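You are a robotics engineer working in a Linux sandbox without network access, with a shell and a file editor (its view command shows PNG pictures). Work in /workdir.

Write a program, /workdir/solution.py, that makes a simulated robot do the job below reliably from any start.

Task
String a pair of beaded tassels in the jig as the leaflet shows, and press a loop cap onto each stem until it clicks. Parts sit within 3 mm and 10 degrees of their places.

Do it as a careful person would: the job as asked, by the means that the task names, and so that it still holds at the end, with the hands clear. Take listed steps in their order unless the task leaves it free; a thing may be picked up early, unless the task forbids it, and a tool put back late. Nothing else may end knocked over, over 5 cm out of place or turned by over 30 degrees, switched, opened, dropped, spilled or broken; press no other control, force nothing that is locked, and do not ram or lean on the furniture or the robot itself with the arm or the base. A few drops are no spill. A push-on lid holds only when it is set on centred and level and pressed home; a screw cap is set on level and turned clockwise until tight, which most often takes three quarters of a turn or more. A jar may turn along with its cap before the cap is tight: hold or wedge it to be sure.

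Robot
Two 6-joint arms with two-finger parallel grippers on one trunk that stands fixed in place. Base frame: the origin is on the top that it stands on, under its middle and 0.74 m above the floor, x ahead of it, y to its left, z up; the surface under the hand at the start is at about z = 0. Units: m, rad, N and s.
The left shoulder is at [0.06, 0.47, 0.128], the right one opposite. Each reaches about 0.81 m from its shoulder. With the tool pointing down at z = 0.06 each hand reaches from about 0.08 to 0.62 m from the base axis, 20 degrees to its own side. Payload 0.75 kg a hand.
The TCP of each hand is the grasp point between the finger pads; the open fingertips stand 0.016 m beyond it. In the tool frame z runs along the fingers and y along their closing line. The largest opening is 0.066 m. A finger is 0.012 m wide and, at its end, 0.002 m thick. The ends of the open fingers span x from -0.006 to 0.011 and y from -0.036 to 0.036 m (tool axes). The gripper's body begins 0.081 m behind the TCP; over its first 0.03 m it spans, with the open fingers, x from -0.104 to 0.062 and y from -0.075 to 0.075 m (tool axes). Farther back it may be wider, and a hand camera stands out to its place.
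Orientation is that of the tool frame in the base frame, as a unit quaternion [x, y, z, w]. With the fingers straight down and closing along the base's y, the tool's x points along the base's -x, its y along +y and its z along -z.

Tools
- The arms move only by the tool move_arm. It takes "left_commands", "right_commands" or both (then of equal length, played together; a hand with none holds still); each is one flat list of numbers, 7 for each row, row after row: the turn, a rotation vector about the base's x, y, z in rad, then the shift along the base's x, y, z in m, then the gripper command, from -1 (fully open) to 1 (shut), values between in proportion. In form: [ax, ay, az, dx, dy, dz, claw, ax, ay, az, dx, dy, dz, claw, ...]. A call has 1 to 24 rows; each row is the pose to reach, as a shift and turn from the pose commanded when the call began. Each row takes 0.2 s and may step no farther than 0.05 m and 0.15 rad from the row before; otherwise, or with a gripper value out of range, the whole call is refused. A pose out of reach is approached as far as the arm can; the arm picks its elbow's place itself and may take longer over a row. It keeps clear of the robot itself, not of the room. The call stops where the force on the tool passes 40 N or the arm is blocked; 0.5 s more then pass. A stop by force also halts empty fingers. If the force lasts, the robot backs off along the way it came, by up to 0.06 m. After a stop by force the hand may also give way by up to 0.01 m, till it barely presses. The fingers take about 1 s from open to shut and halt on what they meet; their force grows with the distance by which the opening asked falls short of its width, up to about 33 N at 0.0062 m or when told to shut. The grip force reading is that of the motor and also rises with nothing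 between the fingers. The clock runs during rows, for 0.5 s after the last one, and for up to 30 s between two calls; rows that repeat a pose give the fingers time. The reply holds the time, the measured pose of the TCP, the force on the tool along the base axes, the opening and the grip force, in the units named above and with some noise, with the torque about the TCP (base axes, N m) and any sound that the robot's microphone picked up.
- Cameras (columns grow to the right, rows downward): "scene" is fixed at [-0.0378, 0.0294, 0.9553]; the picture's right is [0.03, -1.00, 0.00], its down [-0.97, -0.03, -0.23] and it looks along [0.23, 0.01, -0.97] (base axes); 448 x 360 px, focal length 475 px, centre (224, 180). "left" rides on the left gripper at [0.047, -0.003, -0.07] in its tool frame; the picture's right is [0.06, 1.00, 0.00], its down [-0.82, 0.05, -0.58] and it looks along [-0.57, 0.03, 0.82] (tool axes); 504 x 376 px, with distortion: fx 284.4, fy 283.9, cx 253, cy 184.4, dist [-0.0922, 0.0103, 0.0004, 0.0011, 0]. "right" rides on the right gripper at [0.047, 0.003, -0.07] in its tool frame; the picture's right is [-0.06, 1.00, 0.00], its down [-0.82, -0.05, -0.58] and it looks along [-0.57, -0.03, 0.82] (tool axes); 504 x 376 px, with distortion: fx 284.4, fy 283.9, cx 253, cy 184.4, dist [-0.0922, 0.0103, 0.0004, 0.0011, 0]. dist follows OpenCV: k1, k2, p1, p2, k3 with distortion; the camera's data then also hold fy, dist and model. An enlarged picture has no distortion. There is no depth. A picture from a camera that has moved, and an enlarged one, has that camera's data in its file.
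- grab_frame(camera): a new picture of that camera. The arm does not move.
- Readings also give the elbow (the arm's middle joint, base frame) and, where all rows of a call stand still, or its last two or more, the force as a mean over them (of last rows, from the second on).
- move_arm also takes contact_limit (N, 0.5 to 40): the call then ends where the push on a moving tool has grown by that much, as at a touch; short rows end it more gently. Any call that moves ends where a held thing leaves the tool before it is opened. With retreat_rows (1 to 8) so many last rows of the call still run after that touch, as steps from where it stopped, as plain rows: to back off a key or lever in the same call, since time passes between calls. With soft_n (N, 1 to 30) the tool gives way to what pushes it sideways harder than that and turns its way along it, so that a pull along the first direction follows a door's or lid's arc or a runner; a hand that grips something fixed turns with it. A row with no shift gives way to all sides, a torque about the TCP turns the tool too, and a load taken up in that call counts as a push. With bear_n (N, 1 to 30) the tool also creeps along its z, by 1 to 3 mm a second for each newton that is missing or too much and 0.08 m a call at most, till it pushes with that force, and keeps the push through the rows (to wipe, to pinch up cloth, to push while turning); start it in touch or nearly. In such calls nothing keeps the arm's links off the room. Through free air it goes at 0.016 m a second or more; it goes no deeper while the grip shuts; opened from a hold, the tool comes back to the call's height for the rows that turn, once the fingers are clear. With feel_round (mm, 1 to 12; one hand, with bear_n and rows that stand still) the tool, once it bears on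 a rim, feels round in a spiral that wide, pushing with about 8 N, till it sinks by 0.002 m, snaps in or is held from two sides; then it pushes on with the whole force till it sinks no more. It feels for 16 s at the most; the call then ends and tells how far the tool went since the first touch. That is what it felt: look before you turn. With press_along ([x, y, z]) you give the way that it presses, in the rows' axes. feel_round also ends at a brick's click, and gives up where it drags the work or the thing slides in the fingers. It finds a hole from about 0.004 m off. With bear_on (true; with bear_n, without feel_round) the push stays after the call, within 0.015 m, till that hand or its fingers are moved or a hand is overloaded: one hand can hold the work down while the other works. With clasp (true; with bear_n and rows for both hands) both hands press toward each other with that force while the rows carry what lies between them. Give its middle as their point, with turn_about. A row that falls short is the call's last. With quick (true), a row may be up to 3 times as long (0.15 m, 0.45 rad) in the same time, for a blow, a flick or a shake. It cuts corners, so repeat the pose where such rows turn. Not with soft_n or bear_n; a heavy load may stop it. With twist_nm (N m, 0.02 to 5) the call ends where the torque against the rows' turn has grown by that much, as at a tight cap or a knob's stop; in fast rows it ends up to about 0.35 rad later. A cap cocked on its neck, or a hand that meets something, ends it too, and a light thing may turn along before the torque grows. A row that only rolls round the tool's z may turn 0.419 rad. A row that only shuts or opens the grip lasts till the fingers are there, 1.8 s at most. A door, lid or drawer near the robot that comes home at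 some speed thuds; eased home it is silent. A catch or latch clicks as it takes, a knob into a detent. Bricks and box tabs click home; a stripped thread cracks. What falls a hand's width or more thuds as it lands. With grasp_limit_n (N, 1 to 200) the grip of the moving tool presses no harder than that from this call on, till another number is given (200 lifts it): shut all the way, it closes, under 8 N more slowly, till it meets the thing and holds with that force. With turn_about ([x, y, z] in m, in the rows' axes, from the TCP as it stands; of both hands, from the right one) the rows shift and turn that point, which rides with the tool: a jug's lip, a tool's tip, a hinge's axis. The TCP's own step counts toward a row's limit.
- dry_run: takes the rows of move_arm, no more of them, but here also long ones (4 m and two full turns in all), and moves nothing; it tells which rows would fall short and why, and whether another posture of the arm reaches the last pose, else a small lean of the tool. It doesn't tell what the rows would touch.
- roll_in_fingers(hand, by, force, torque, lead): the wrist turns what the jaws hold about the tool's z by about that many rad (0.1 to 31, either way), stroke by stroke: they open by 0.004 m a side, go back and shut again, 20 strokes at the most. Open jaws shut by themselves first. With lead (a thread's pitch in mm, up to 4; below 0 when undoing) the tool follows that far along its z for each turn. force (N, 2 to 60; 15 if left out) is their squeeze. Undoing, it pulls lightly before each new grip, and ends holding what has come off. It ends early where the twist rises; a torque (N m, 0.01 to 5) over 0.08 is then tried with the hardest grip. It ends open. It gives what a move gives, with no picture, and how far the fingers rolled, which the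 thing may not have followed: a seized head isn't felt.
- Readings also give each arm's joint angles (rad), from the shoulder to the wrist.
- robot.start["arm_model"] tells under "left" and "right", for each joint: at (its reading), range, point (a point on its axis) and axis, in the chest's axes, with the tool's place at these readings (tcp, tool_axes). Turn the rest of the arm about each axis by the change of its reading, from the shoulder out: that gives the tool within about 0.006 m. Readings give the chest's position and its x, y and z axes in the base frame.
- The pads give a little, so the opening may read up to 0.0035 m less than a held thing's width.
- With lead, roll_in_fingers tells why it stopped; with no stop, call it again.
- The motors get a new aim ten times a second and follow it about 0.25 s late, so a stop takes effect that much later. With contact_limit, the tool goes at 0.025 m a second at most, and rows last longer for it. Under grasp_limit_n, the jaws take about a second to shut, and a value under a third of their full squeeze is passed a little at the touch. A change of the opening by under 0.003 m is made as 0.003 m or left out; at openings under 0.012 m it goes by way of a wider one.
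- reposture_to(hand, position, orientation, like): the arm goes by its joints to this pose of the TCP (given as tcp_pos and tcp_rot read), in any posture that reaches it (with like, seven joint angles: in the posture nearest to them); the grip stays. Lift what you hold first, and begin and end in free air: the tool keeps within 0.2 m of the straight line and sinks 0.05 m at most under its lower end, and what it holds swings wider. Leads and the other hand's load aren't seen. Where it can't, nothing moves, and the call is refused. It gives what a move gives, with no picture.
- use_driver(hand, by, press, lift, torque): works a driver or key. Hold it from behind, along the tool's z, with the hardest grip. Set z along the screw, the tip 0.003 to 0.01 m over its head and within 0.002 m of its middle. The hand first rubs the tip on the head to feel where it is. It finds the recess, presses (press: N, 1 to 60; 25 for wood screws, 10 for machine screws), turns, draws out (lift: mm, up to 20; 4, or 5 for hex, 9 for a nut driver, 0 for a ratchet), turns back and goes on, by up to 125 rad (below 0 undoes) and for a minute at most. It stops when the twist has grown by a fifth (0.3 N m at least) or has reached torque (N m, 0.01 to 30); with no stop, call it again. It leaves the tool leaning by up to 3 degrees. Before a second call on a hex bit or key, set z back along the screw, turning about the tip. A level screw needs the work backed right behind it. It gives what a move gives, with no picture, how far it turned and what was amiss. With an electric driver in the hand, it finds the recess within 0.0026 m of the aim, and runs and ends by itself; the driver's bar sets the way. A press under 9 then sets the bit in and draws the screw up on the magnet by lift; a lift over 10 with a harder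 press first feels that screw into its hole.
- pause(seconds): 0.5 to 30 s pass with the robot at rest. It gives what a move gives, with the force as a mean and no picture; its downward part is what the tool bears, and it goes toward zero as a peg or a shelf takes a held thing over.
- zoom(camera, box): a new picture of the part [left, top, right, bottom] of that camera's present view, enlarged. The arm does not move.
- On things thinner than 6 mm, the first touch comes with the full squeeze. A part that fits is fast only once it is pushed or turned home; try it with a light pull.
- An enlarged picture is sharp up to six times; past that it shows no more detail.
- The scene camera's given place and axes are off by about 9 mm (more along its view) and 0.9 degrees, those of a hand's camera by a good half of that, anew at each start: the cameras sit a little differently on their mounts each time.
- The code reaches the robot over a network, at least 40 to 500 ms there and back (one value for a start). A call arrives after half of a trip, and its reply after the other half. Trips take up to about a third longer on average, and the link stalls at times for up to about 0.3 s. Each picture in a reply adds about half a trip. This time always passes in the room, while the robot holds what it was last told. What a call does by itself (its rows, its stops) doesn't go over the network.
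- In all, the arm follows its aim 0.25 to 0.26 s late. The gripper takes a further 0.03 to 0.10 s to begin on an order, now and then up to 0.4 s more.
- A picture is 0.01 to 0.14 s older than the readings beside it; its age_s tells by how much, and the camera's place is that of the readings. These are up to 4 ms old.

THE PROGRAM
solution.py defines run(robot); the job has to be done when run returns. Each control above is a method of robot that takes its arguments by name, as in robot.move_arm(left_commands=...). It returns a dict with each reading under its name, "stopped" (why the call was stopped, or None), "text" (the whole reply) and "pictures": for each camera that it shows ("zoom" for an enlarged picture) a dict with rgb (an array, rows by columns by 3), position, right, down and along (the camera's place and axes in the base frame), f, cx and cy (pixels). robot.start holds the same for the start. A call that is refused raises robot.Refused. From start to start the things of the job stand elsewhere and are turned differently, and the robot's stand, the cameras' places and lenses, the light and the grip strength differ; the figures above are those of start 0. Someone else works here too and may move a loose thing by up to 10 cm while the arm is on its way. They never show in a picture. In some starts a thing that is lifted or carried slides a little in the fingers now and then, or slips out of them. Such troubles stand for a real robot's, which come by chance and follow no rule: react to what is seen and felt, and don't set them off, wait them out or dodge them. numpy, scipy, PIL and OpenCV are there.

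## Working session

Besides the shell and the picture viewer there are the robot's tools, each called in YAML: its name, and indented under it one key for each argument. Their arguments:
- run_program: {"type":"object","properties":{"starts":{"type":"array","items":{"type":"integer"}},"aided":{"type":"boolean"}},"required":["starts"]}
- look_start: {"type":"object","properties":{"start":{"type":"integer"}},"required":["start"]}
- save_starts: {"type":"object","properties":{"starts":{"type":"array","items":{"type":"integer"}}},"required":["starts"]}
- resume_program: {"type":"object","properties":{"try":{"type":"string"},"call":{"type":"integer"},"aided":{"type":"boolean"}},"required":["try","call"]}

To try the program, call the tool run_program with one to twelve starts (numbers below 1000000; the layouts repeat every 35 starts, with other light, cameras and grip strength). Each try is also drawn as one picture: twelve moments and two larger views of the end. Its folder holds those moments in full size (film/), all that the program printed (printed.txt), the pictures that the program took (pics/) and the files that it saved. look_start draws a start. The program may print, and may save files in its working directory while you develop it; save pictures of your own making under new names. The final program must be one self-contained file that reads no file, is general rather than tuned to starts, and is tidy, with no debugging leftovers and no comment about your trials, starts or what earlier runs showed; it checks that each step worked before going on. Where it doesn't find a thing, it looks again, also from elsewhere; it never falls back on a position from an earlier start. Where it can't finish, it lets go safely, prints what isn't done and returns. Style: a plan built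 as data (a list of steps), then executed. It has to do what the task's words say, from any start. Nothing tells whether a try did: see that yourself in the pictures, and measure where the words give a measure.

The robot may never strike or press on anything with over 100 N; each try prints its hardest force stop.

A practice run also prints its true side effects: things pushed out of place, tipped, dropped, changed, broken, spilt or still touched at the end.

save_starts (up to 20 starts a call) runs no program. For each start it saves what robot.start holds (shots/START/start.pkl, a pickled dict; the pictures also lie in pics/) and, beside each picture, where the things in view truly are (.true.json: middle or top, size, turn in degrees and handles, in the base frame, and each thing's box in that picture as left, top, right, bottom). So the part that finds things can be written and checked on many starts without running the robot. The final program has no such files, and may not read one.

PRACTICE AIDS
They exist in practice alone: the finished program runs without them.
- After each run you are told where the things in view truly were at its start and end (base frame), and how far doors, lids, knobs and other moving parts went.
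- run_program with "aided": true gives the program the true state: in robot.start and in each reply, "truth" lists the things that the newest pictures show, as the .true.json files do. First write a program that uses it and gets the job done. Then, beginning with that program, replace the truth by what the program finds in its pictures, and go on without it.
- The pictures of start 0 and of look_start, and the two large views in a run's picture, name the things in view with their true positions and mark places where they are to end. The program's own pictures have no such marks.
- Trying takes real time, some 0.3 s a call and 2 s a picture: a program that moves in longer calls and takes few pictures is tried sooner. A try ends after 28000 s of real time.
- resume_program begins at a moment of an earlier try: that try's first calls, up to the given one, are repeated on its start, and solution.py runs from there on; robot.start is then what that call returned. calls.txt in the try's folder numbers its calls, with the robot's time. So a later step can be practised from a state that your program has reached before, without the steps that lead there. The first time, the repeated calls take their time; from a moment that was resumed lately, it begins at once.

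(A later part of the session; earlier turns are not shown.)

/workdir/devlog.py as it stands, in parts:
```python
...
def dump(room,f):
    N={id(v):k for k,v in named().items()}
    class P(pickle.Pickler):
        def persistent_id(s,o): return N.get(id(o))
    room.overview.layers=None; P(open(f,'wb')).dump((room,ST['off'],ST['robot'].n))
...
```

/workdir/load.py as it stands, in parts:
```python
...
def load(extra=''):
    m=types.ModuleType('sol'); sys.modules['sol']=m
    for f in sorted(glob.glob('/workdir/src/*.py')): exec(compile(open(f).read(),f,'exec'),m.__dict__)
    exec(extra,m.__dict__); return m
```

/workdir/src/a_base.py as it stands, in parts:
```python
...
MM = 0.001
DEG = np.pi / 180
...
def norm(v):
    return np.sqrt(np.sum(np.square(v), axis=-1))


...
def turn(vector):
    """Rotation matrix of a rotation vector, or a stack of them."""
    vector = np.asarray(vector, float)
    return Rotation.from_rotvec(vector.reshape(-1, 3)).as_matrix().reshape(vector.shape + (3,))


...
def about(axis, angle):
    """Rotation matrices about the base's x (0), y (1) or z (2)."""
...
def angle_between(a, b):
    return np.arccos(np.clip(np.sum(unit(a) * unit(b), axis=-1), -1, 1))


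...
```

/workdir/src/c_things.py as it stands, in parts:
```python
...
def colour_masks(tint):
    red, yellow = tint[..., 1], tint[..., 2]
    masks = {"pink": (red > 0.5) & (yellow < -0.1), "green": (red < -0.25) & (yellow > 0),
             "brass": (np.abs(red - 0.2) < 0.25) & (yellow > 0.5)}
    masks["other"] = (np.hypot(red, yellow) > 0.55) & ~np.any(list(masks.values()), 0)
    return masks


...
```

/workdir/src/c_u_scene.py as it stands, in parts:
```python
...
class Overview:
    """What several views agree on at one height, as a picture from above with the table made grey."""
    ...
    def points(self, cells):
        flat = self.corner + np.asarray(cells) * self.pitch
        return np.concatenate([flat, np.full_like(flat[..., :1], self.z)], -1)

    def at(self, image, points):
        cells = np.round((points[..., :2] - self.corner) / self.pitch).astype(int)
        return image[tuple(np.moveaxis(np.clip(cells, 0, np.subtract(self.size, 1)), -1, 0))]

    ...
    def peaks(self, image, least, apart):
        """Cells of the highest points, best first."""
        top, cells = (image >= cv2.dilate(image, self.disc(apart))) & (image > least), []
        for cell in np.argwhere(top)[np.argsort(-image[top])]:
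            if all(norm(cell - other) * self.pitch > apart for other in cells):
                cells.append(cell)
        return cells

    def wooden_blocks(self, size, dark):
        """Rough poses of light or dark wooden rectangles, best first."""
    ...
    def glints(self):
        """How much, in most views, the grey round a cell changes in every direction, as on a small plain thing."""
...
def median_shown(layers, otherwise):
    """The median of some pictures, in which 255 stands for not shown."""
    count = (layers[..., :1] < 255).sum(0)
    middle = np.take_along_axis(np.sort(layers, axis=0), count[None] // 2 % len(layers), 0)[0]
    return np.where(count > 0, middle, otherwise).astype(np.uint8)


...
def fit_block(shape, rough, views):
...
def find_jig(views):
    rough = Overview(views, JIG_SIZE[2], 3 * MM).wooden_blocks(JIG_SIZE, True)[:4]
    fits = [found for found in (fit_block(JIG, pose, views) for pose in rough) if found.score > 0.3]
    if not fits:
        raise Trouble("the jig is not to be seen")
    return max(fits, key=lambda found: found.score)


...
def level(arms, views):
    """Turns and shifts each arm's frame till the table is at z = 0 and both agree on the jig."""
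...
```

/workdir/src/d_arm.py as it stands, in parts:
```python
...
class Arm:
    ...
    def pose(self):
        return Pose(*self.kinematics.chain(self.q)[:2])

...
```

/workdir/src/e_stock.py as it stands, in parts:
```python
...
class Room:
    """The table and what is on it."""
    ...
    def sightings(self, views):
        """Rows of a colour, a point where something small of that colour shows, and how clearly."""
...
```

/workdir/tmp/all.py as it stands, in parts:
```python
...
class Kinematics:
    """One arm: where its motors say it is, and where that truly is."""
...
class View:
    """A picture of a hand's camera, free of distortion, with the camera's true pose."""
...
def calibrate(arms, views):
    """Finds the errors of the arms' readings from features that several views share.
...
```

```bash
cd /workdir && cat load.py; cat vw.py | head -40; ls runs/037_start210/pics | head -70 | tr '\n' ' '; cat runs/037_start210/pics/003_left.json; sed -n 1,172p src/d_arm.py
```

```text
import glob,sys,types
def load(extra=''):
    m=types.ModuleType('sol'); sys.modules['sol']=m
    for f in sorted(glob.glob('/workdir/src/*.py')): exec(compile(open(f).read(),f,'exec'),m.__dict__)
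    exec(extra,m.__dict__); return m
from sv import *
def read_views(run):
    import glob
    f=open(glob.glob(f'runs/{run}*')[0]+'/views.pkl','rb'); out=[]
    while True:
        try: n,tag,nm,ft,v,g,T,off=pickle.load(f)
        except EOFError: return out
        v.rgb=cv2.imdecode(v.rgb,1); out.append((n,tag,nm,Fit(*ft[:4]),v,Pose(*g[:2]),T,off))
000_left.json 000_left.png 000_right.json 000_right.png 000_scene.json 000_scene.png 003_left.json 003_left.png 005_right.json 005_right.png 007_left.json 007_left.png 008_right.json 008_right.png 011_left.json 011_left.png 012_right.json 012_right.png 014_left.json 014_left.png 015_right.json 015_right.png 018_left.json 018_left.png 019_right.json 019_right.png 021_left.json 021_left.png 022_right.json 022_right.png 025_left.json 025_left.png 026_right.json 026_right.png 028_left.json 028_left.png 029_right.json 029_right.png 031_left.json 031_left.png 032_right.json 032_right.png 035_left.json 035_left.png 036_right.json 036_right.png 038_left.json 038_left.png 039_right.json 039_right.png 041_left.json 041_left.png 043_right.json 043_right.png 050_left.json 050_left.png 058_zoom.json 058_zoom.png 061_zoom.json 061_zoom.png 064_zoom.json 064_zoom.png 067_zoom.json 067_zoom.png 076_zoom.json 076_zoom.png 080_zoom.json 080_zoom.png 083_zoom.json 083_zoom.png {"position": [0.2375, 0.1384, 0.3246], "right": [-0.9335, 0.3405, 0.1125], "down": [0.3454, 0.9381, 0.0261], "along": [-0.0967, 0.0632, -0.9933], "f": 284.4, "cx": 253.0, "cy": 184.4, "fy": 283.9, "dist": [-0.0922, 0.0103, 0.0004, 0.0011, 0], "model": "radial", "age_s": 0.045}

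# ---------------------------------------------------------------- arm control

WIDEST = 66 * MM
# How far each joint's aim has to lead before friction lets it follow.
FRICTION = np.array([2.5, 12, 6.5, 1.5, 3, 3]) / 1000
STIFFNESS = np.array([43, 265, 227, 10.4, 37, 10.4])
# An upward force on the hand, in N, that friction alone does not explain.
TOUCH = 8


class Arm:
    """Moves one arm by its joints and takes its camera's pictures."""

    def __init__(self, robot, hand):
        self.robot, self.hand = robot, hand
        self.side = 1 if hand == "left" else -1
        self.kinematics, self.clicks, self.snags = Kinematics(robot.start, hand), [], []
        self.read(robot.start)
        self.camera = View(robot.start["pictures"][hand], self.kinematics, self.opening)
        self.grey = table_colour(self.camera.rgb[self.camera.free(3 * MM) > 0][::37].astype(float))
        self.distortion = robot.start["pictures"][hand]["dist"][0]
        self.aim, self.sag, self.slack = self.q.copy(), np.zeros(6), np.zeros(6)
        self.jaws, self.load = WIDEST, None

    def read(self, reply):
        """Takes in the readings, and notes where the hand is if a click was heard."""
        tool = Rotation.from_quat(reply[f"{self.hand}_tcp_rot"]).as_matrix()
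        self.q = self.kinematics.read_posture(np.array(reply[f"{self.hand}_tcp_pos"]), tool)
        self.opening, self.support = reply[f"{self.hand}_opening"], reply[f"{self.hand}_contact_force"][2]
        if any(sound in str(reply.get("heard")) for sound in ("snap", "click")):
            self.clicks.append(self.pose().position)

    def pose(self):
        return Pose(*self.kinematics.chain(self.q)[:2])

    def is_holding(self):
        return self.load is not None and self.opening > max(self.load[0].width / 3, 0.6 * MM)

    def check_load(self):
        if self.load and not self.is_holding():
            raise Trouble(f"the {self.load[0].name} has left the fingers")

    def spheres(self):
        """Spheres, in the tool's axes, that cover the hand and what it holds."""
        if self.load:
            return np.vstack([hand_spheres(self.opening), load_spheres(*self.load)])
        return hand_spheres(max(self.jaws, self.opening))

    def lead(self):
        return self.sag + FRICTION * self.slack

    def rows(self, route, pace=1.0):
        """Aims, row by row, that take the arm through the route's postures despite sag and friction."""
        posts, paces = [self.aim], []
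        for here, goal in zip([self.q, *route], route):
            self.slack += (np.sign(goal - here) - self.slack) * np.minimum(np.abs(goal - here) / 0.002, 1)
            posts += [here + self.lead(), goal + self.lead()]
            paces += [1.0, pace]
        posts = np.array(posts)
        tcp, tool = self.kinematics.read_chain(np.linspace(posts[:-1], posts[1:], 7))[:2]
        shift, twist = norm(np.diff(tcp, axis=0)), norm(np.diff(tool, axis=0).reshape(6, -1, 9)) / np.sqrt(2)
        cost = np.max([shift.max(0) / 0.0078, twist.max(0) / 0.0235, np.abs(np.diff(posts, axis=0)).max(1) / 0.22], 0)
        cost = np.r_[0, np.cumsum(cost / paces + 1e-6)]
        count = int(np.ceil(cost[-1] + 0.5))
        marks = cost[-1] * np.minimum(np.arange(1, count + 2) / (count - 0.5), 1)
        return list(np.array([np.interp(marks, cost, joint) for joint in posts.T]).T)

    def commands(self, rows):
        start, chain = self.kinematics.read_chain(self.aim), self.kinematics.read_chain(np.array(rows))
        claw = np.full(len(rows), np.clip(1 - 2 * self.jaws / WIDEST, -1, 1))
        return np.c_[turn_of(chain.tool @ start.tool.T), chain.tcp - start.tcp, claw].ravel().tolist()

    def line(self, goal):
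        """Postures along the straight way from the present pose to another."""
        here = self.pose()
        shift, twist = goal.position - here.position, turn_of(goal.axes @ here.axes.T)
        count = 1 + int(max(norm(shift) / 0.012, norm(twist) / 0.1))
        shares = np.arange(1, count + 1)[:, None] / count
        return list(self.kinematics.posture(here.position + shares * shift, turn(shares * twist) @ here.axes))

    def follow(self, route, pace=1.0):
        """Goes through free air."""
        follow_together({self: route}, pace)

    def lift(self, height, pace=0.5):
        """Goes straight up, as far as the arm can."""
        with contextlib.suppress(Halt):
            self.follow(self.line(shifted(self.pose(), UP * height)), pace)

    def glide(self, goal, pace):
        """Goes straight to a pose, perhaps in touch with something; returns why it was halted, or None."""
        return play({self: self.rows(self.line(goal), pace)})

    def settle(self, goal, point, tolerance, pace=0.25, tries=5):
        """Goes straight to a pose and mends it till a point of the tool is near enough to its place."""
        for _ in range(tries):
            self.follow(self.line(goal), pace)
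            if norm(self.miss(goal, point) / tolerance) < 1 or self.support > 1.5 * TOUCH:
                break

    def miss(self, goal, point):
        here = self.pose()
        return here.position - goal.position + (here.axes - goal.axes) @ point

    def push(self, goal, point, force):
        """Bears with a force on something that holds a point of the tool at its place in a pose."""
        q = self.kinematics.posture(*goal)
        chain = self.kinematics.chain(q)
        pivots = np.array([self.kinematics.shoulder] * 2 + [chain.elbow] + [chain.wrist] * 3)
        give = np.cross(chain.axes, goal.position + goal.axes @ point - pivots) @ force / STIFFNESS
        aim = q + self.sag + give + FRICTION * np.tanh(give / 0.004)
        return play({self: list(np.linspace(self.aim, aim, 3)[1:])})

    def set_jaws(self, width, **options):
        self.jaws = width
        play({self: [self.aim]}, **options)

    def sight(self, q):
        """The view that the camera would have in a posture."""
        view = copy.copy(self.camera)
        view.q, view.opening = q, self.opening
        view.place()
        return view

    def look(self):
        return View(self.robot.grab_frame(camera=self.hand)["pictures"][self.hand], self.kinematics, self.opening)

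    def zoom(self, point, radius):
        """An enlarged view of a point's surroundings."""
        view, size = self.sight(self.q), np.array(self.camera.rgb.shape[1::-1])
        off = np.clip(view.pixels(point), 0, size) - view.centre
        middle = view.centre + off * (1 + self.distortion * np.sum(np.square(off / view.f)))
        span = size * np.clip(2 * radius * view.f / max(view.depth(point), MM) / size[1], 1 / 6, 0.9)
        corner = np.clip(middle - span / 2, 0, size - span)
        reply = self.robot.zoom(camera=self.hand, box=[int(v) for v in (*corner, *(corner + span))])
        return View(reply["pictures"]["zoom"], self.kinematics, self.opening)


def play(rows, **options):
    """Plays rows of aims on one arm or both; returns why they were halted, or None."""
    count = max(map(len, rows.values()))
    rows = {arm: own + [own[-1]] * (count - len(own)) for arm, own in rows.items()}
    for first in range(0, count, 24):
        batch = {arm: own[first:first + 24] for arm, own in rows.items()}
        lists = {f"{arm.hand}_commands": arm.commands(own) for arm, own in batch.items()}
        robot = next(iter(rows)).robot
        try:
            reply = robot.move_arm(**lists, **options)
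        except robot.Refused as refusal:
            raise Trouble(f"a move was refused: {refusal}") from refusal
        halt = reply["stopped"] or next((line for line in reply["text"].splitlines() if "out of reach" in line), None)
        for arm, own in batch.items():
            arm.read(reply)
            arm.aim = arm.q if halt else own[-1]
        if halt:
            return halt
    return None


def follow_together(routes, pace=1.0):
    """Takes one arm or both through free air, and learns their sag from where they come to rest."""
    halt = play({arm: arm.rows(route, pace) for arm, route in routes.items()})
    for arm, route in routes.items():
        arm.check_load()
        if halt:
            arm.snags.append(arm.q)
        else:
            arm.sag = arm.sag + (0.6 if len(route) == 1 and pace < 0.5 else 1) * (arm.aim - arm.q - arm.lead())
    if halt:
        raise Halt(f"a move was halted ({halt})")
```

```bash
cd /workdir && cat > tmp/off.py <<'E'
import sys,glob,json,pickle,time
sys.path.insert(0,'/workdir')
import load, numpy as np, cv2
S=load.load("def DEV(*a): pass")
def surveys(run,start):
    st=pickle.load(open(f'shots/{start}/start.pkl','rb'))
    kin={h:S.Kinematics(st,h) for h in S.HANDS}
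    files=sorted(glob.glob(f'runs/{run}/pics/*.json'))
    seq=[]
    for f in files:
        n,cam=f.split('/')[-1][:-5].split('_')[:2]
        if f.endswith('true.json'): continue
        seq.append((int(n),cam,f))
    groups=[[]]
    for n,cam,f in seq:
        if n==0: continue
        if cam=='zoom':
            if groups[-1]: groups.append([])
            continue
        groups[-1].append((n,cam,f))
    out=[]
    for g in groups:
        while len(g)>=24:
            vs=[]
            for n,cam,f in g[:24]:
                p=json.load(open(f)); p['rgb']=cv2.imread(f[:-5]+'.png')[...,::-1].copy()
                vs.append((p,kin[cam]))
            out.append(vs); g=g[24:]
    return st,kin,out
class A: pass
def setup(run,start):
    st,kin,sv=surveys(run,start)
    views=[S.View(p,k,0.0659) for p,k in sv[0]]
    models=[kin[h] for h in S.HANDS]
    feats,ag=S.calibrate(models,views); print('agree',ag)
    motion=S.level(models,views)
    arms=[]
    for h in S.HANDS:
        a=A(); a.kinematics=kin[h]; a.hand=h; a.side=1 if h=='left' else -1; a.snags=[]; a.clicks=[]; arms.append(a)
    room=S.Room(arms,views,feats@S.turn(motion[:3]).T+motion[3:])
    later=[[S.View(p,k,0.0659) for p,k in s] for s in sv[1:]]
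    return room,views,later
def listing(room):
    for p in room.parts: print('  ',p.kind.name,np.round(p.pose.position*1e3),'sure %.2f'%p.surety,{k.name:round(f.score,2) for k,f in p.fits.items()})
E
cat > tmp/t210.py <<'E'
from off import *
room,views,later=setup('037_start210',210)
listing(room)
cap=np.array([.131,.203,.007])
ims=[]
for vs in [views]+later:
    ov=S.Overview(vs,0.011,0.0012)
    maps={c:cv2.GaussianBlur(np.float32(m),(0,0),4)*1.8 for c,m in S.colour_masks(ov.tint).items()}
    c=np.round((cap[:2]-ov.corner)/ov.pitch).astype(int)
    sl=np.s_[c[0]-50:c[0]+50,c[1]-50:c[1]+50]
    s2=np.s_[c[0]-12:c[0]+12,c[1]-12:c[1]+12]
    print({k:round(float(m[s2].max()),2) for k,m in maps.items()}, 'glint',ov.glints()[s2].max()/2,'clutter',room.overview.at(room.clutter,cap))
    rgb=S.median_shown(ov.layers,120)
    ims.append(cv2.resize(rgb[sl][::-1,::-1],None,fx=3,fy=3,interpolation=cv2.INTER_NEAREST))
    print([(c,np.round(p*1e3),round(float(s),2)) for c,p,s in room.sightings(vs) if np.linalg.norm(p-cap)<0.03])
cv2.imwrite('tmp/m.png',np.hstack(ims)[...,::-1])
E
PYTHONPATH=.:tmp python3 tmp/t210.py
```

```text
Traceback (most recent call last):
  File "/workdir/tmp/t210.py", line 1, in <module>
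    from off import *
  File "/workdir/tmp/off.py", line 3, in <module>
    import load, numpy as np, cv2
ModuleNotFoundError: No module named 'cv2'
```

```bash
cd /workdir && PYTHONPATH=.:tmp:$PYTHONPATH python3 tmp/t210.py
```

```text
agree [np.int64(2006), np.int64(1314)]
   silk ball [ 230. -188.   16.] sure 1.00 {'tassel': np.float64(0.24), 'silk ball': np.float64(0.55)}
   tassel [305. 314.  36.] sure 1.00 {'tassel': np.float64(0.46), 'silk ball': np.float64(0.38)}
   silk ball [121. 256.   9.] sure 1.00 {'tassel': np.float64(0.16), 'silk ball': np.float64(0.51)}
   tassel [ 309. -230.   36.] sure 1.00 {'tassel': np.float64(0.54), 'silk ball': np.float64(0.44)}
   bell cap [ 253. -230.   13.] sure 1.00 {'bell cap': np.float64(0.5), 'loop cap': np.float64(0.28)}
   bell cap [160. 331.   8.] sure 1.00 {'bell cap': np.float64(0.44), 'loop cap': np.float64(0.23)}
   spare bead [251. 202.  16.] sure 1.00 {'spare bead': np.float64(0.49)}
   stone spacer [ 174. -162.   10.] sure 1.00 {'stone spacer': np.float64(0.42), 'pearl': np.float64(0.29)}
   stone spacer [206. 271.  12.] sure 1.00 {'stone spacer': np.float64(0.5), 'pearl': np.float64(0.34)}
   stone spacer [ 160. -247.    4.] sure 0.93 {'stone spacer': np.float64(0.37), 'pearl': np.float64(0.31)}
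   pearl [ 196. -230.   14.] sure 0.85 {'stone spacer': np.float64(0.28), 'pearl': np.float64(0.41)}
   pearl [250. 258.  15.] sure 0.82 {'stone spacer': np.float64(0.37), 'pearl': np.float64(0.45)}
   loop cap [240. -79.   5.] sure 0.75 {'bell cap': np.float64(0.28), 'loop cap': np.float64(0.41)}
   drum bead [167. 160.   9.] sure 0.74 {'drum bead': np.float64(0.3)}
   drum bead [ 315. -151.   18.] sure 0.69 {'drum bead': np.float64(0.28)}
   spare bead [ 255. -120.   19.] sure 0.68 {'spare bead': np.float64(0.27)}
   stone spacer [340. 218.   8.] sure 0.62 {'stone spacer': np.float64(0.35), 'pearl': np.float64(0.32)}
   stone spacer [431. 306.  11.] sure 0.57 {'stone spacer': np.float64(0.28), 'pearl': np.float64(0.24)}
   pearl [128. 210.   5.] sure 0.52 {'stone spacer': np.float64(0.31), 'pearl': np.float64(0.35)}
   stone spacer [509. 306.  16.] sure 0.49 {'stone spacer': np.float64(0.2), 'pearl': np.float64(0.16)}
   stone spacer [177. 179.   6.] sure 0.44 {'stone spacer': np.float64(0.29), 'pearl': np.float64(0.27)}
   pearl [ 156. -431.    7.] sure 0.43 {'stone spacer': np.float64(0.24), 'pearl': np.float64(0.27)}
   pearl [  99. -376.    3.] sure 0.38 {'stone spacer': np.float64(0.21), 'pearl': np.float64(0.23)}
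{'pink': 0.0, 'green': 0.0, 'brass': 0.6, 'other': 0.0} glint 0.55277026 clutter 0.17206979
[('brass', array([130., 212.,  11.]), 0.6), ('plain', array([132., 219.,  11.]), 0.59), ('plain', array([131., 198.,  11.]), 0.51)]
{'pink': 0.0, 'green': 0.0, 'brass': 0.62, 'other': 0.0} glint 0.5129472 clutter 0.17206979
[('brass', array([130., 212.,  11.]), 0.62), ('plain', array([131., 221.,  11.]), 0.58)]
{'pink': 0.0, 'green': 0.0, 'brass': 0.55, 'other': 0.0} glint 0.5319015 clutter 0.17206979
[('brass', array([130., 212.,  11.]), 0.55), ('plain', array([131., 220.,  11.]), 0.62), ('plain', array([131., 198.,  11.]), 0.51)]
{'pink': 0.0, 'green': 0.0, 'brass': 0.57, 'other': 0.0} glint 0.5699918 clutter 0.17206979
[('brass', array([130., 212.,  11.]), 0.57), ('plain', array([131., 220.,  11.]), 0.62), ('plain', array([131., 198.,  11.]), 0.52)]
```

View /workdir/tmp/m.png

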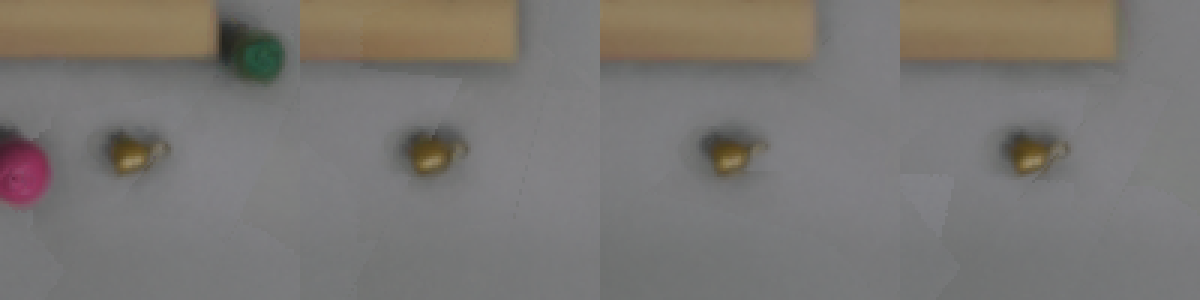

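save_starts:
  starts: [211,212,213,214,215,217,218,219,220]

```text
shots/211: start.pkl, pics/000_scene.true.json, pics/000_right.true.json, pics/000_left.true.json
shots/212: start.pkl, pics/000_scene.true.json, pics/000_right.true.json, pics/000_left.true.json
shots/213: start.pkl, pics/000_scene.true.json, pics/000_right.true.json, pics/000_left.true.json
shots/214: start.pkl, pics/000_scene.true.json, pics/000_right.true.json, pics/000_left.true.json
shots/215: start.pkl, pics/000_scene.true.json, pics/000_right.true.json, pics/000_left.true.json
shots/217: start.pkl, pics/000_scene.true.json, pics/000_right.true.json, pics/000_left.true.json
shots/218: start.pkl, pics/000_scene.true.json, pics/000_right.true.json, pics/000_left.true.json
shots/219: start.pkl, pics/000_scene.true.json, pics/000_right.true.json, pics/000_left.true.json
shots/220: start.pkl, pics/000_scene.true.json, pics/000_right.true.json, pics/000_left.true.json
```

```bash
cd /workdir && python3 -c "
import json
d=json.load(open('shots/210/pics/000_scene.true.json'))
print(type(d)); print(json.dumps(d)[:1500])"; cat rep.py | head -50
```

```text
<class 'dict'>
{"time_s": 0.0, "things": [{"name": "tassel jig", "centre": [0.235, -0.016, 0.021], "size": [0.17, 0.07, 0.042], "yaw": -4.0, "tilt": 0, "foot_top_z": [0.0, 0.042], "box": [217, 207, 304, 261]}, {"name": "pink tassel", "centre": [0.309, 0.311, 0.09], "size": [0.026, 0.026, 0.164], "yaw": 90.0, "tilt": 0, "foot_top_z": [0.008, 0.172], "box": [194, 121, 204, 180]}, {"name": "brass bell cap", "centre": [0.163, 0.329, 0.013], "size": [0.025, 0.025, 0.016], "yaw": 24.0, "tilt": 32, "foot_top_z": [-0.002, 0.028], "box": [144, 185, 153, 195]}, {"name": "stone spacer", "centre": [0.209, 0.268, 0.013], "size": [0.018, 0.018, 0.009], "yaw": -146.0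, "tilt": 0, "foot_top_z": [0.008, 0.017], "box": [172, 190, 180, 196]}, {"name": "green drum bead", "centre": [0.17, 0.157, 0.011], "size": [0.02, 0.02, 0.022], "yaw": 159.0, "tilt": 0, "foot_top_z": [0.0, 0.022], "box": [183, 209, 192, 220]}, {"name": "stone spacer", "centre": [0.343, 0.215, 0.008], "size": [0.018, 0.018, 0.009], "yaw": -29.0, "tilt": 35, "foot_top_z": [-0.002, 0.019]}, {"name": "pearl bead", "centre": [0.253, 0.255, 0.015], "size": [0.017, 0.017, 0.014], "yaw": 90.0, "tilt": 0, "foot_top_z": [0.008, 0.022], "box": [190, 186, 197, 193]}, {"name": "pink tassel", "centre": [0.309, -0.231, 0.09], "size": [0.026, 0.026, 0.164], "yaw": 90.0, "tilt": 0, "foot_top_z": [0.008, 0.172], "box": [367, 190, 390, 276]}, {"name": "brass bell cap", "centre": [0.253, -0.231, 0.016], "size": [0.025, 0.025, 0.016], "yaw": 90.0, "tilt": 0, "foo
"""brief report of a run's dev log: only the steps that were not plain"""
import sys,glob,re
for d in sorted(glob.glob(f'/workdir/runs/{sys.argv[1]}*')):
    L=open(d+'/dev.txt').read().splitlines(); print('=====',d[14:],L[-1][:22])
    idx=[i for i,l in enumerate(L) if '] STEP' in l]+[len(L)]
    for a,b in zip(idx,idx[1:]):
        s=L[a:b]; c=lambda t:sum(('] '+t) in l for l in s)
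        odd=['STOCK']*c('stock')+['PUT']*c('put down')+[l.split('] ',1)[1][8:70] for l in s if 'TROUBLE' in l or 'GUARD' in l]
        if odd or c('examine')>4 or c('shut')>1 or c('target')>5 or c('hover')>1: print(' ',s[0].split('] ')[1][5:28].ljust(24),f'ex{c("examine")} sh{c("shut")} tg{c("target")} hv{c("hover")}',*odd)
```

```bash
cd /workdir && cat > tmp/tstat.py <<'E'
from off import *
import sys
COL={'pink tassel':'pink','brass bell cap':'brass','stone spacer':'plain','green drum bead':'green','pearl bead':'plain','pink silk ball':'pink','brass loop cap':'brass'}
for s in map(int,sys.argv[1:]):
    try: room,views,later=setup(f'037_start{s}',s)
    except Exception as e: print(s,'ERR',e); continue
    things=json.load(open(f'shots/{s}/pics/000_scene.true.json'))['things']
    sg=list(room.sightings(views))
    print('==',s,len(sg),len(room.parts))
    for t in things:
        if t['name'] not in COL: continue
        c=np.array(t['centre'])
        near=[(k,round(float(v),2)) for k,p,v in sg if np.linalg.norm((p-c)[:2])<0.016]
        ps=[(p.kind.name,round(float(p.surety),2)) for p in room.parts if np.linalg.norm((p.pose.position-c)[:2])<0.016]
        own=[v for k,v in near if k==COL[t['name']]]
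        if len(near)!=1 or not own or max(own)<0.8 or len(ps)!=1 or ps[0][1]<0.6: print('  ',t['name'],near,ps)
    sys.stdout.flush()
E
export PYTHONPATH=.:tmp:$PYTHONPATH; (OMP_NUM_THREADS=1 python3 tmp/tstat.py 210 211 212 213 214 215 > tmp/s1.txt 2>&1 & OMP_NUM_THREADS=1 python3 tmp/tstat.py 216 217 218 219 220 221 > tmp/s2.txt 2>&1; wait); cat tmp/s1.txt tmp/s2.txt
```

```text
agree [np.int64(2006), np.int64(1314)]
== 210 26 23
   stone spacer [('plain', 0.71)] [('stone spacer', 0.62)]
   brass loop cap [('brass', 0.6), ('plain', 0.59), ('plain', 0.51)] [('pearl', 0.52)]
   brass loop cap [('brass', 0.75)] [('loop cap', 0.75)]
agree [np.int64(1899), np.int64(1460)]
== 211 25 25
agree [np.int64(1869), np.int64(1163)]
== 212 23 23
   green drum bead [('green', 1.0)] [('drum bead', 0.88), ('pearl', 0.35)]
agree [np.int64(2273), np.int64(1238)]
== 213 21 21
agree [np.int64(1163), np.int64(1016)]
== 214 21 21
agree [np.int64(1898), np.int64(1359)]
== 215 23 21
   brass loop cap [('brass', 0.81), ('plain', 0.53)] [('bell cap', 0.61)]
agree [np.int64(1645), np.int64(1095)]
216 ERR the jig is not to be seen
agree [np.int64(1917), np.int64(1079)]
== 217 23 21
   brass loop cap [('brass', 0.85), ('plain', 0.69), ('plain', 0.57)] [('loop cap', 0.85)]
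agree [np.int64(1978), np.int64(1497)]
== 218 23 22
   pearl bead [('plain', 0.79)] [('pearl', 0.74)]
agree [np.int64(1242), np.int64(1295)]
== 219 23 23
   green drum bead [('green', 1.0)] [('drum bead', 0.58)]
agree [np.int64(1407), np.int64(1302)]
== 220 22 21
   stone spacer [('plain', 0.74)] [('stone spacer', 0.59)]
agree [np.int64(1831), np.int64(1551)]
== 221 22 21
   brass loop cap [('brass', 1.0), ('plain', 0.55)] [('loop cap', 0.79)]
```

```bash
cd /workdir && cat > tmp/t216.py <<'E'
from off import *
st,kin,sv=surveys('037_start216',216)
views=[S.View(p,k,0.0659) for p,k in sv[0]]
models=[kin[h] for h in S.HANDS]
feats,ag=S.calibrate(models,views); print('agree',ag)
for m in models: print(np.round(m.errors,4))
things=json.load(open('shots/216/pics/000_scene.true.json'))['things']
print([ (t['centre'],t['yaw']) for t in things if 'jig' in t['name']])
ov=S.Overview(views,0.04,0.003)
for r in ov.wooden_blocks(S.JIG_SIZE,True)[:6]:
    f=S.fit_block(S.JIG,r,views); print(np.round(r.position*1e3),round(np.degrees(np.arctan2(r.axes[1,0],r.axes[0,0]))),np.round(f.position*1e3),round(f.score,2))
rgb=S.median_shown(ov.layers,120)
red,yellow=ov.tint[...,1],ov.tint[...,2]
wood = ((red > 0.1) & (red < 0.5) & (yellow > 0.05) & (yellow < 0.5)).astype(np.float32)
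wood *= np.where((red > yellow) == True, 1, 0.4).astype(np.float32)
im=np.vstack([rgb[::-1,::-1],np.repeat(np.uint8(wood[::-1,::-1,None]*255),3,2)])
cv2.imwrite('tmp/m.png',cv2.resize(im,None,fx=2.3,fy=2.3)[...,::-1])
E
export PYTHONPATH=.:tmp:$PYTHONPATH; python3 tmp/t216.py
```

```text
agree [np.int64(1645), np.int64(1095)]
[-0.0045  0.0061  0.0017  0.0215  0.017  -0.0421 -0.0016 -0.0061  0.0028
  0.0021 -0.0002  0.0006 -0.0041 -0.0073  0.0056  0.0045 -0.0057 -0.0043]
[-0.0034 -0.004  -0.0028  0.0214 -0.0005  0.0129  0.0002  0.0061  0.0022
 -0.0021  0.0002 -0.0006  0.0042 -0.003   0.0075  0.0057  0.0064 -0.0045]
[([0.266, 0.025, 0.021], -163.0)]
[412. -48.  40.] 84 [423. -40.  45.] 0.19
[264.  22.  40.] 20 [265.  24.  41.] 0.55
[223. 267.  40.] 88 [247. 253.  26.] 0.14
[ 211. -176.   40.] 92 [ 235. -183.   29.] 0.11
[277. 266.  40.] 92 [251. 253.  24.] 0.14
```

View /workdir/tmp/m.png

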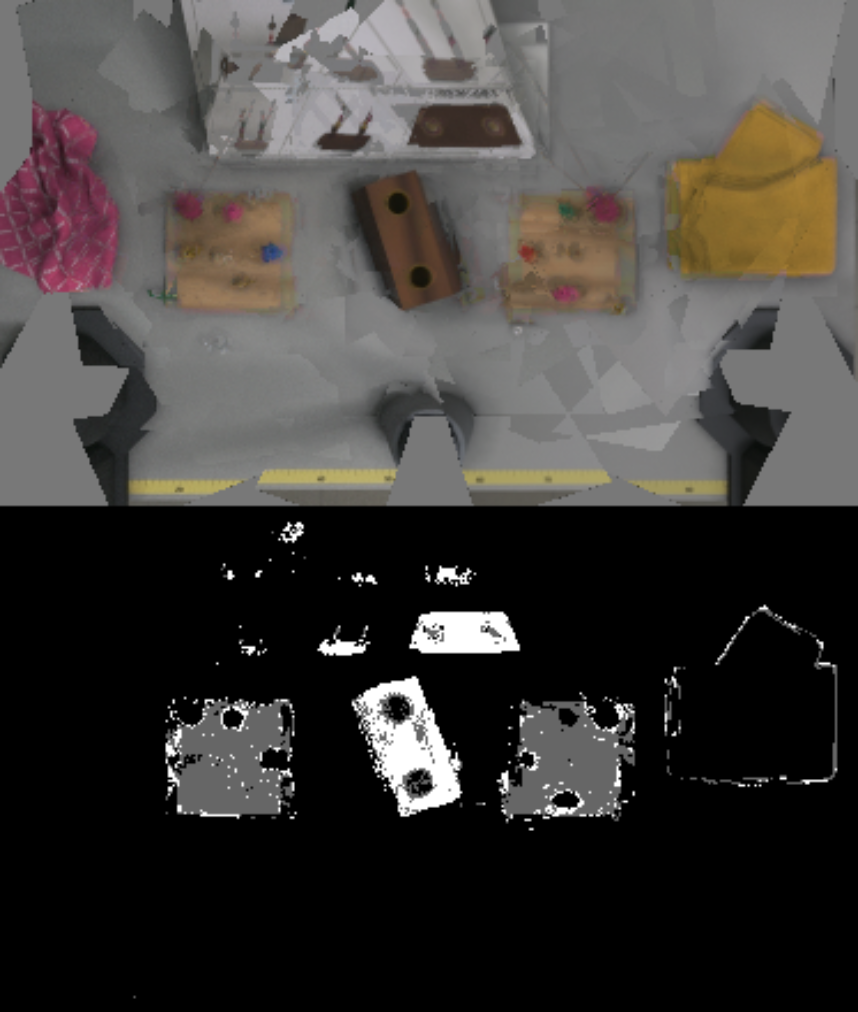

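```bash
cd /workdir && cat > tmp/t216.py <<'E'
from off import *
np.set_printoptions(suppress=True,precision=2,linewidth=200)
st,kin,sv=surveys('037_start216',216)
views=[S.View(p,k,0.0659) for p,k in sv[0]]
models=[kin[h] for h in S.HANDS]
feats,ag=S.calibrate(models,views); print('agree',ag)
fb=S.fit_block
def spy(shape,rough,vs):
    f=fb(shape,rough,vs); print('JIG' if shape is S.JIG else 'BOARD',len(vs),rough.position*1e3,round(np.degrees(np.arctan2(rough.axes[1,0],rough.axes[0,0]))),'->',f.position*1e3,round(np.degrees(np.arctan2(f.axes[1,0],f.axes[0,0])),1),'tilt',np.degrees(S.angle_between(f.axes[:,2],S.UP)).round(2),round(f.score,2)); return f
S.fit_block=spy
motion=S.level(models,views); print(motion*1e3)
for m in models: print(np.round(m.errors*1e3,1))
try: S.find_jig(views)
except Exception as e: print(e)
ov=S.Overview(views,0.04,0.003)
print([ (r.position*1e3) for r in ov.wooden_blocks(S.JIG_SIZE,True)])
rgb=S.median_shown(ov.layers,120)
red,yellow=ov.tint[...,1],ov.tint[...,2]
wood = ((red > 0.1) & (red < 0.5) & (yellow > 0.05) & (yellow < 0.5)).astype(np.float32)
wood *= np.where((red > yellow) == True, 1, 0.4).astype(np.float32)
im=np.vstack([rgb[::-1,::-1],np.repeat(np.uint8(wood[::-1,::-1,None]*255),3,2)])
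cv2.imwrite('tmp/m.png',cv2.resize(im,None,fx=2.3,fy=2.3)[...,::-1])
E
export PYTHONPATH=.:tmp:$PYTHONPATH; python3 tmp/t216.py
```

```text
agree [np.int64(1645), np.int64(1095)]
JIG 24 [411.87 -47.83  40.  ] 84 -> [423.16 -39.89  45.37] 90.0 tilt 0.15 0.19
JIG 24 [264.08  22.01  40.  ] 20 -> [265.24  23.84  41.15] 17.3 tilt 0.34 0.55
JIG 24 [223.15 266.88  40.  ] 88 -> [247.43 252.98  25.99] 88.9 tilt 3.06 0.14
JIG 24 [ 211.49 -175.75   40.  ] 92 -> [ 235.4  -183.29   28.75] 86.7 tilt 5.94 0.11
BOARD 12 [244.34 251.63   8.  ] 0 -> [251.55 253.56   8.94] 0.0 tilt 0.27 0.66
JIG 12 [265.24  23.84  41.15] 17 -> [265.33  23.12  40.68] 17.2 tilt 0.28 0.6
BOARD 12 [ 248.38 -173.1     8.  ] 0 -> [ 251.22 -176.2     9.05] 0.1 tilt 0.34 0.63
JIG 12 [265.24  23.84  41.15] 17 -> [264.85  25.13  40.45] 17.2 tilt 0.37 0.49
[-0.22 -2.06  0.84  0.25 -0.51 -1.18]
[ -4.5   6.1   1.7  21.5  17.  -42.1  -2.9  -7.3   3.7   1.5   0.5  -0.9  -4.1  -7.3   5.6   4.5  -5.7  -4.3]
[-3.4 -4.  -2.8 21.4 -0.5 12.9  1.1  3.2  3.  -1.5 -1.3 -2.3  4.2 -3.   7.5  5.7  6.4 -4.5]
JIG 24 [411.91 -48.65  40.  ] 84 -> [417.41 -49.39  49.98] 90.0 tilt 0.77 0.16
JIG 24 [264.55  22.94  40.  ] 56 -> [250.84  46.25  39.38] 48.1 tilt 0.95 0.15
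JIG 24 [220.65 267.75  40.  ] 88 -> [245.85 253.6   25.41] 88.8 tilt 3.36 0.13
JIG 24 [ 215.9  -182.82   40.  ] 96 -> [ 243.82 -183.49   25.  ] 90.1 tilt 1.6 0.11
the jig is not to be seen
[array([411.91, -48.65,  40.  ]), array([264.55,  22.94,  40.  ]), array([220.65, 267.75,  40.  ]), array([ 215.9 , -182.82,   40.  ]), array([276.8 , 265.76,  40.  ])]
```

```bash
cd /workdir && cat > tmp/t216b.py <<'E'
from off import *
import glob
np.set_printoptions(suppress=True,precision=2,linewidth=250)
st,kin,sv=surveys('037_start216',216)
views=[S.View(p,k,0.0659) for p,k in sv[0]]
models=[kin[h] for h in S.HANDS]
feats,ag=S.calibrate(models,views); S.level(models,views)
self=S.Overview(views,0.04,0.003); size=S.JIG_SIZE; dark=True
from sol import *
red, yellow = self.tint[..., 1], self.tint[..., 2]
wood = ((red > 0.1) & (red < 0.5) & (yellow > 0.05) & (yellow < 0.5)).astype(np.float32)
wood *= np.where((red > yellow) == dark, 1, 0.4).astype(np.float32)
half = int(0.75 * size[0] / self.pitch)
around = np.pad(np.indices((2 * half + 1,) * 2).transpose(1, 2, 0) - half, [(0, 0), (0, 0), (0, 1)])
angles, scores = np.arange(0, 180, 4) * DEG, []
for angle in angles:
    beyond = (np.abs(around @ about(2, angle) * self.pitch) - size / 2)[..., :2].max(2)
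    inside, border = beyond < 0, (beyond >= 0) & (beyond < 12 * MM)
    scores.append(cv2.filter2D(wood, -1, np.float32(inside / inside.sum() - 0.7 * border / border.sum())))
scores=np.array(scores)
for cell in self.peaks(np.max(scores, 0), 0.2, 0.05):
    print(self.points(cell)*1e3, scores[:,cell[0],cell[1]])
c=np.round((np.array([.265,.023])-self.corner)/self.pitch).astype(int); print(scores[:,c[0],c[1]])
sl=np.s_[c[0]-40:c[0]+40,c[1]-40:c[1]+40]
im=np.hstack([median_shown(self.layers,120)[sl][::-1,::-1],np.repeat(np.uint8(wood[sl][::-1,::-1,None]*255),3,2)])
cv2.imwrite('tmp/m.png',cv2.resize(im,None,fx=6,fy=6,interpolation=0)[...,::-1])
print(np.percentile(red[sl][wood[sl]>0],[5,50,95]))
for p in [(0,0),(5,0),(-5,0),(0,5),(0,-5),(10,-5)]: print(self.tint[c[0]+p[0],c[1]+p[1]])
E
export PYTHONPATH=.:tmp:$PYTHONPATH; python3 tmp/t216b.py
```

```text
[409. -53.  40.] [0.2  0.2  0.2  0.21 0.21 0.21 0.21 0.21 0.22 0.22 0.22 0.24 0.26 0.3  0.33 0.37 0.41 0.45 0.5  0.52 0.54 0.55 0.54 0.54 0.54 0.51 0.47 0.44 0.4  0.36 0.33 0.3  0.28 0.25 0.25 0.23 0.2  0.19 0.17 0.17 0.16 0.16 0.18 0.19 0.2 ]
[265.  25.  40.] [0.39 0.41 0.43 0.45 0.48 0.44 0.42 0.42 0.43 0.43 0.44 0.47 0.47 0.49 0.5  0.49 0.48 0.46 0.44 0.42 0.4  0.39 0.4  0.39 0.38 0.4  0.39 0.39 0.37 0.36 0.35 0.36 0.35 0.35 0.34 0.35 0.35 0.37 0.39 0.41 0.41 0.4  0.4  0.38 0.39]
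[205. 259.  40.] [0.13 0.13 0.12 0.12 0.11 0.11 0.1  0.1  0.11 0.1  0.11 0.12 0.14 0.16 0.16 0.17 0.18 0.19 0.2  0.22 0.26 0.3  0.3  0.3  0.28 0.26 0.24 0.21 0.2  0.18 0.17 0.16 0.16 0.16 0.15 0.13 0.12 0.13 0.14 0.14 0.13 0.14 0.14 0.14 0.13]
[ 208. -173.   40.] [0.12 0.13 0.14 0.15 0.16 0.17 0.16 0.15 0.15 0.14 0.14 0.13 0.14 0.16 0.17 0.18 0.2  0.2  0.21 0.22 0.23 0.25 0.27 0.27 0.28 0.26 0.25 0.23 0.22 0.21 0.2  0.19 0.17 0.16 0.15 0.14 0.13 0.13 0.13 0.12 0.12 0.11 0.12 0.12 0.12]
[289. 259.  40.] [0.12 0.12 0.12 0.13 0.13 0.14 0.13 0.12 0.11 0.1  0.1  0.11 0.12 0.13 0.13 0.14 0.15 0.16 0.17 0.18 0.21 0.24 0.25 0.27 0.27 0.25 0.23 0.21 0.21 0.21 0.2  0.2  0.19 0.17 0.15 0.12 0.1  0.1  0.1  0.1  0.11 0.12 0.12 0.12 0.12]
[0.4  0.42 0.44 0.45 0.47 0.46 0.43 0.42 0.42 0.42 0.44 0.46 0.47 0.48 0.49 0.49 0.48 0.46 0.44 0.42 0.4  0.39 0.4  0.39 0.38 0.4  0.39 0.38 0.37 0.36 0.36 0.35 0.35 0.35 0.34 0.35 0.35 0.37 0.4  0.4  0.41 0.39 0.39 0.38 0.4 ]
[0.12 0.3  0.37]
[-0.77  0.31  0.22]
[-0.84  0.33  0.19]
[-0.73  0.36  0.24]
[-0.57  0.36  0.3 ]
[-0.74  0.32  0.28]
[-0.66  0.28  0.29]
```

View /workdir/tmp/m.png

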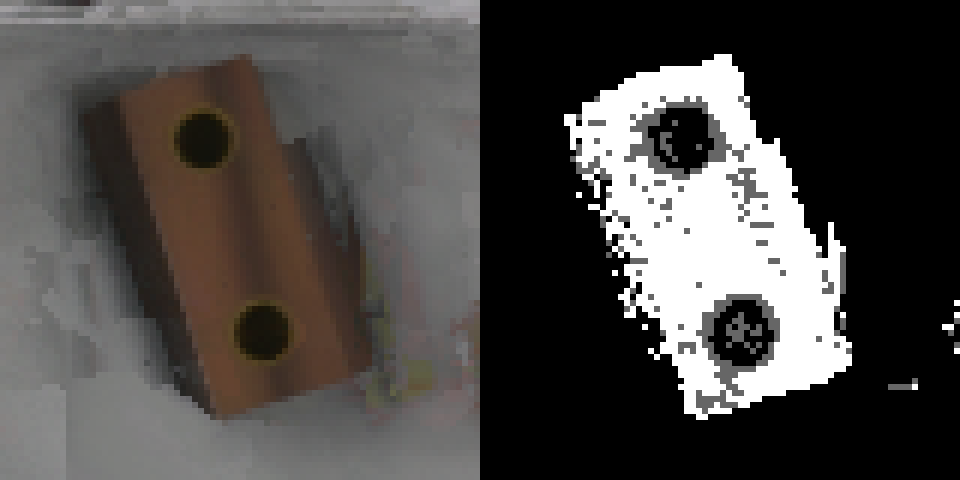

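```bash
cd /workdir && ls runs | awk -F_ '{print $1}' | uniq -c | tail -15; for d in runs/03[0-6]*; do echo -n "$(basename $d):$(ls $d/pics 2>/dev/null| wc -l) "; done; echo; ls shots | tr '\n' ' '; df -h . | tail -1
```

```text
      1 020
      8 021
     12 022
     12 023
      5 034
     12 035
     12 036
     12 037
034_start0:72 034_start14:74 034_start16:74 034_start26:76 034_start9:74 035_start100:340 035_start102:414 035_start103:356 035_start104:660 035_start105:402 035_start106:536 035_start109:610 035_start114:350 035_start116:378 035_start119:446 035_start121:356 035_start131:502 036_start137:522 036_start139:462 036_start140:402 036_start141:412 036_start144:344 036_start149:384 036_start154:400 036_start156:344 036_start166:468 036_start172:340 036_start174:398 036_start179:342 
0 1 10 11 12 13 14 15 16 17 18 19 2 20 21 210 211 212 213 214 215 216 217 218 219 22 220 221 23 24 25 26 27 28 29 3 30 31 32 33 34 4 5 6 7 8 9 /dev/vda        252G   27G   55G  33% /
```

save_starts:
  starts: [100,102,103,104,105,106,109,114,116,119,121,131]

```text
shots/100: start.pkl, pics/000_scene.true.json, pics/000_right.true.json, pics/000_left.true.json
shots/102: start.pkl, pics/000_scene.true.json, pics/000_right.true.json, pics/000_left.true.json
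shots/103: start.pkl, pics/000_scene.true.json, pics/000_right.true.json, pics/000_left.true.json
shots/104: start.pkl, pics/000_scene.true.json, pics/000_right.true.json, pics/000_left.true.json
shots/105: start.pkl, pics/000_scene.true.json, pics/000_right.true.json, pics/000_left.true.json
shots/106: start.pkl, pics/000_scene.true.json, pics/000_right.true.json, pics/000_left.true.json
shots/109: start.pkl, pics/000_scene.true.json, pics/000_right.true.json, pics/000_left.true.json
shots/114: start.pkl, pics/000_scene.true.json, pics/000_right.true.json, pics/000_left.true.json
shots/116: start.pkl, pics/000_scene.true.json, pics/000_right.true.json, pics/000_left.true.json
shots/119: start.pkl, pics/000_scene.true.json, pics/000_right.true.json, pics/000_left.true.json
shots/121: start.pkl, pics/000_scene.true.json, pics/000_right.true.json, pics/000_left.true.json
shots/131: start.pkl, pics/000_scene.true.json, pics/000_right.true.json, pics/000_left.true.json
```

save_starts:
  starts: [137,139,140,141,144,149,154,156,166,172,174,179]

```text
shots/137: start.pkl, pics/000_scene.true.json, pics/000_right.true.json, pics/000_left.true.json
shots/139: start.pkl, pics/000_scene.true.json, pics/000_right.true.json, pics/000_left.true.json
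shots/140: start.pkl, pics/000_scene.true.json, pics/000_right.true.json, pics/000_left.true.json
shots/141: start.pkl, pics/000_scene.true.json, pics/000_right.true.json, pics/000_left.true.json
shots/144: start.pkl, pics/000_scene.true.json, pics/000_right.true.json, pics/000_left.true.json
shots/149: start.pkl, pics/000_scene.true.json, pics/000_right.true.json, pics/000_left.true.json
shots/154: start.pkl, pics/000_scene.true.json, pics/000_right.true.json, pics/000_left.true.json
shots/156: start.pkl, pics/000_scene.true.json, pics/000_right.true.json, pics/000_left.true.json
shots/166: start.pkl, pics/000_scene.true.json, pics/000_right.true.json, pics/000_left.true.json
shots/172: start.pkl, pics/000_scene.true.json, pics/000_right.true.json, pics/000_left.true.json
shots/174: start.pkl, pics/000_scene.true.json, pics/000_right.true.json, pics/000_left.true.json
shots/179: start.pkl, pics/000_scene.true.json, pics/000_right.true.json, pics/000_left.true.json
```

```bash
cd /workdir && mkdir -p tmp/cal && cat > tmp/cache.py <<'E'
from off import *
import os
for d in sorted(glob.glob('runs/03[5-9]*')+glob.glob('runs/04*'))[int(sys.argv[1])::2]:
    run=d[5:]; s=int(run.split('start')[1])
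    if os.path.exists(f'tmp/cal/{run}.pkl') or not os.path.exists(f'shots/{s}'): continue
    st,kin,sv=surveys(run,s)
    views=[S.View(p,k,0.0659) for p,k in sv[0]]
    models=[kin[h] for h in S.HANDS]
    feats,ag=S.calibrate(models,views)
    before=[m.errors.copy() for m in models]
    motion=S.level(models,views)
    pickle.dump((before,[m.errors.copy() for m in models],feats@S.turn(motion[:3]).T+motion[3:]),open(f'tmp/cal/{run}.pkl','wb'))
    print(run,ag,len(sv),flush=True)
E
cat >> tmp/off.py <<'E'
def cached(run,levelled=True):
    s=int(run.split('start')[1]); st,kin,sv=surveys(run,s)
    before,after,feats=pickle.load(open(f'tmp/cal/{run}.pkl','rb'))
    for h,e in zip(S.HANDS,after if levelled else before): kin[h].errors=e.copy()
    arms=[]
    for h in S.HANDS:
        a=A(); a.kinematics=kin[h]; a.hand=h; a.side=1 if h=='left' else -1; a.snags=[]; a.clicks=[]; arms.append(a)
    things=json.load(open(f'shots/{s}/pics/000_scene.true.json'))['things']
    return arms,[[S.View(p,k,0.0659) for p,k in v] for v in sv],feats,things
RUNS=[f[8:-4] for f in sorted(glob.glob('tmp/cal/*.pkl'))]
E
export PYTHONPATH=.:tmp:$PYTHONPATH OMP_NUM_THREADS=1; time (python3 tmp/cache.py 0 > tmp/s1.txt 2>&1 & python3 tmp/cache.py 1 > tmp/s2.txt 2>&1; wait); cat tmp/s1.txt tmp/s2.txt | sed 's/np.int64//g' | tr '\n' ';'
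```

```text
035_start100 [(1548), (1136)] 1;035_start103 [(1772), (1227)] 1;035_start105 [(1884), (1022)] 1;035_start109 [(1164), (1150)] 5;035_start116 [(1881), (1511)] 1;035_start121 [(1674), (1255)] 1;036_start137 [(1637), (1216)] 4;036_start140 [(1976), (1067)] 1;036_start144 [(1086), (957)] 1;036_start154 [(2095), (1321)] 2;036_start166 [(1904), (1353)] 2;036_start174 [(1443), (1523)] 2;037_start210 [(2006), (1314)] 4;037_start212 [(1869), (1163)] 1;037_start214 [(1163), (1016)] 1;037_start216 [(1645), (1095)] 2;037_start218 [(1978), (1497)] 2;037_start220 [(1407), (1302)] 1;035_start102 [(1293), (1342)] 2;035_start104 [(1473), (1400)] 7;035_start106 [(1558), (1301)] 4;035_start114 [(1408), (1138)] 1;035_start119 [(2377), (1282)] 2;035_start131 [(1802), (1270)] 1;036_start139 [(1571), (1560)] 3;036_start141 [(1700), (1403)] 2;036_start149 [(1418), (1221)] 1;036_start156 [(2221), (1071)] 1;036_start172 [(1319), (1433)] 1;036_start179 [(1352), (1297)] 1;037_start211 [(1899), (1460)] 3;037_start213 [(2273), (1238)] 1;037_start215 [(1898), (1359)] 2;037_start217 [(1917), (1079)] 1;037_start219 [(1242), (1295)] 2;037_start221 [(1831), (1551)] 1;
real	4m41.395s
user	7m22.303s
sys	0m6.682s
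```

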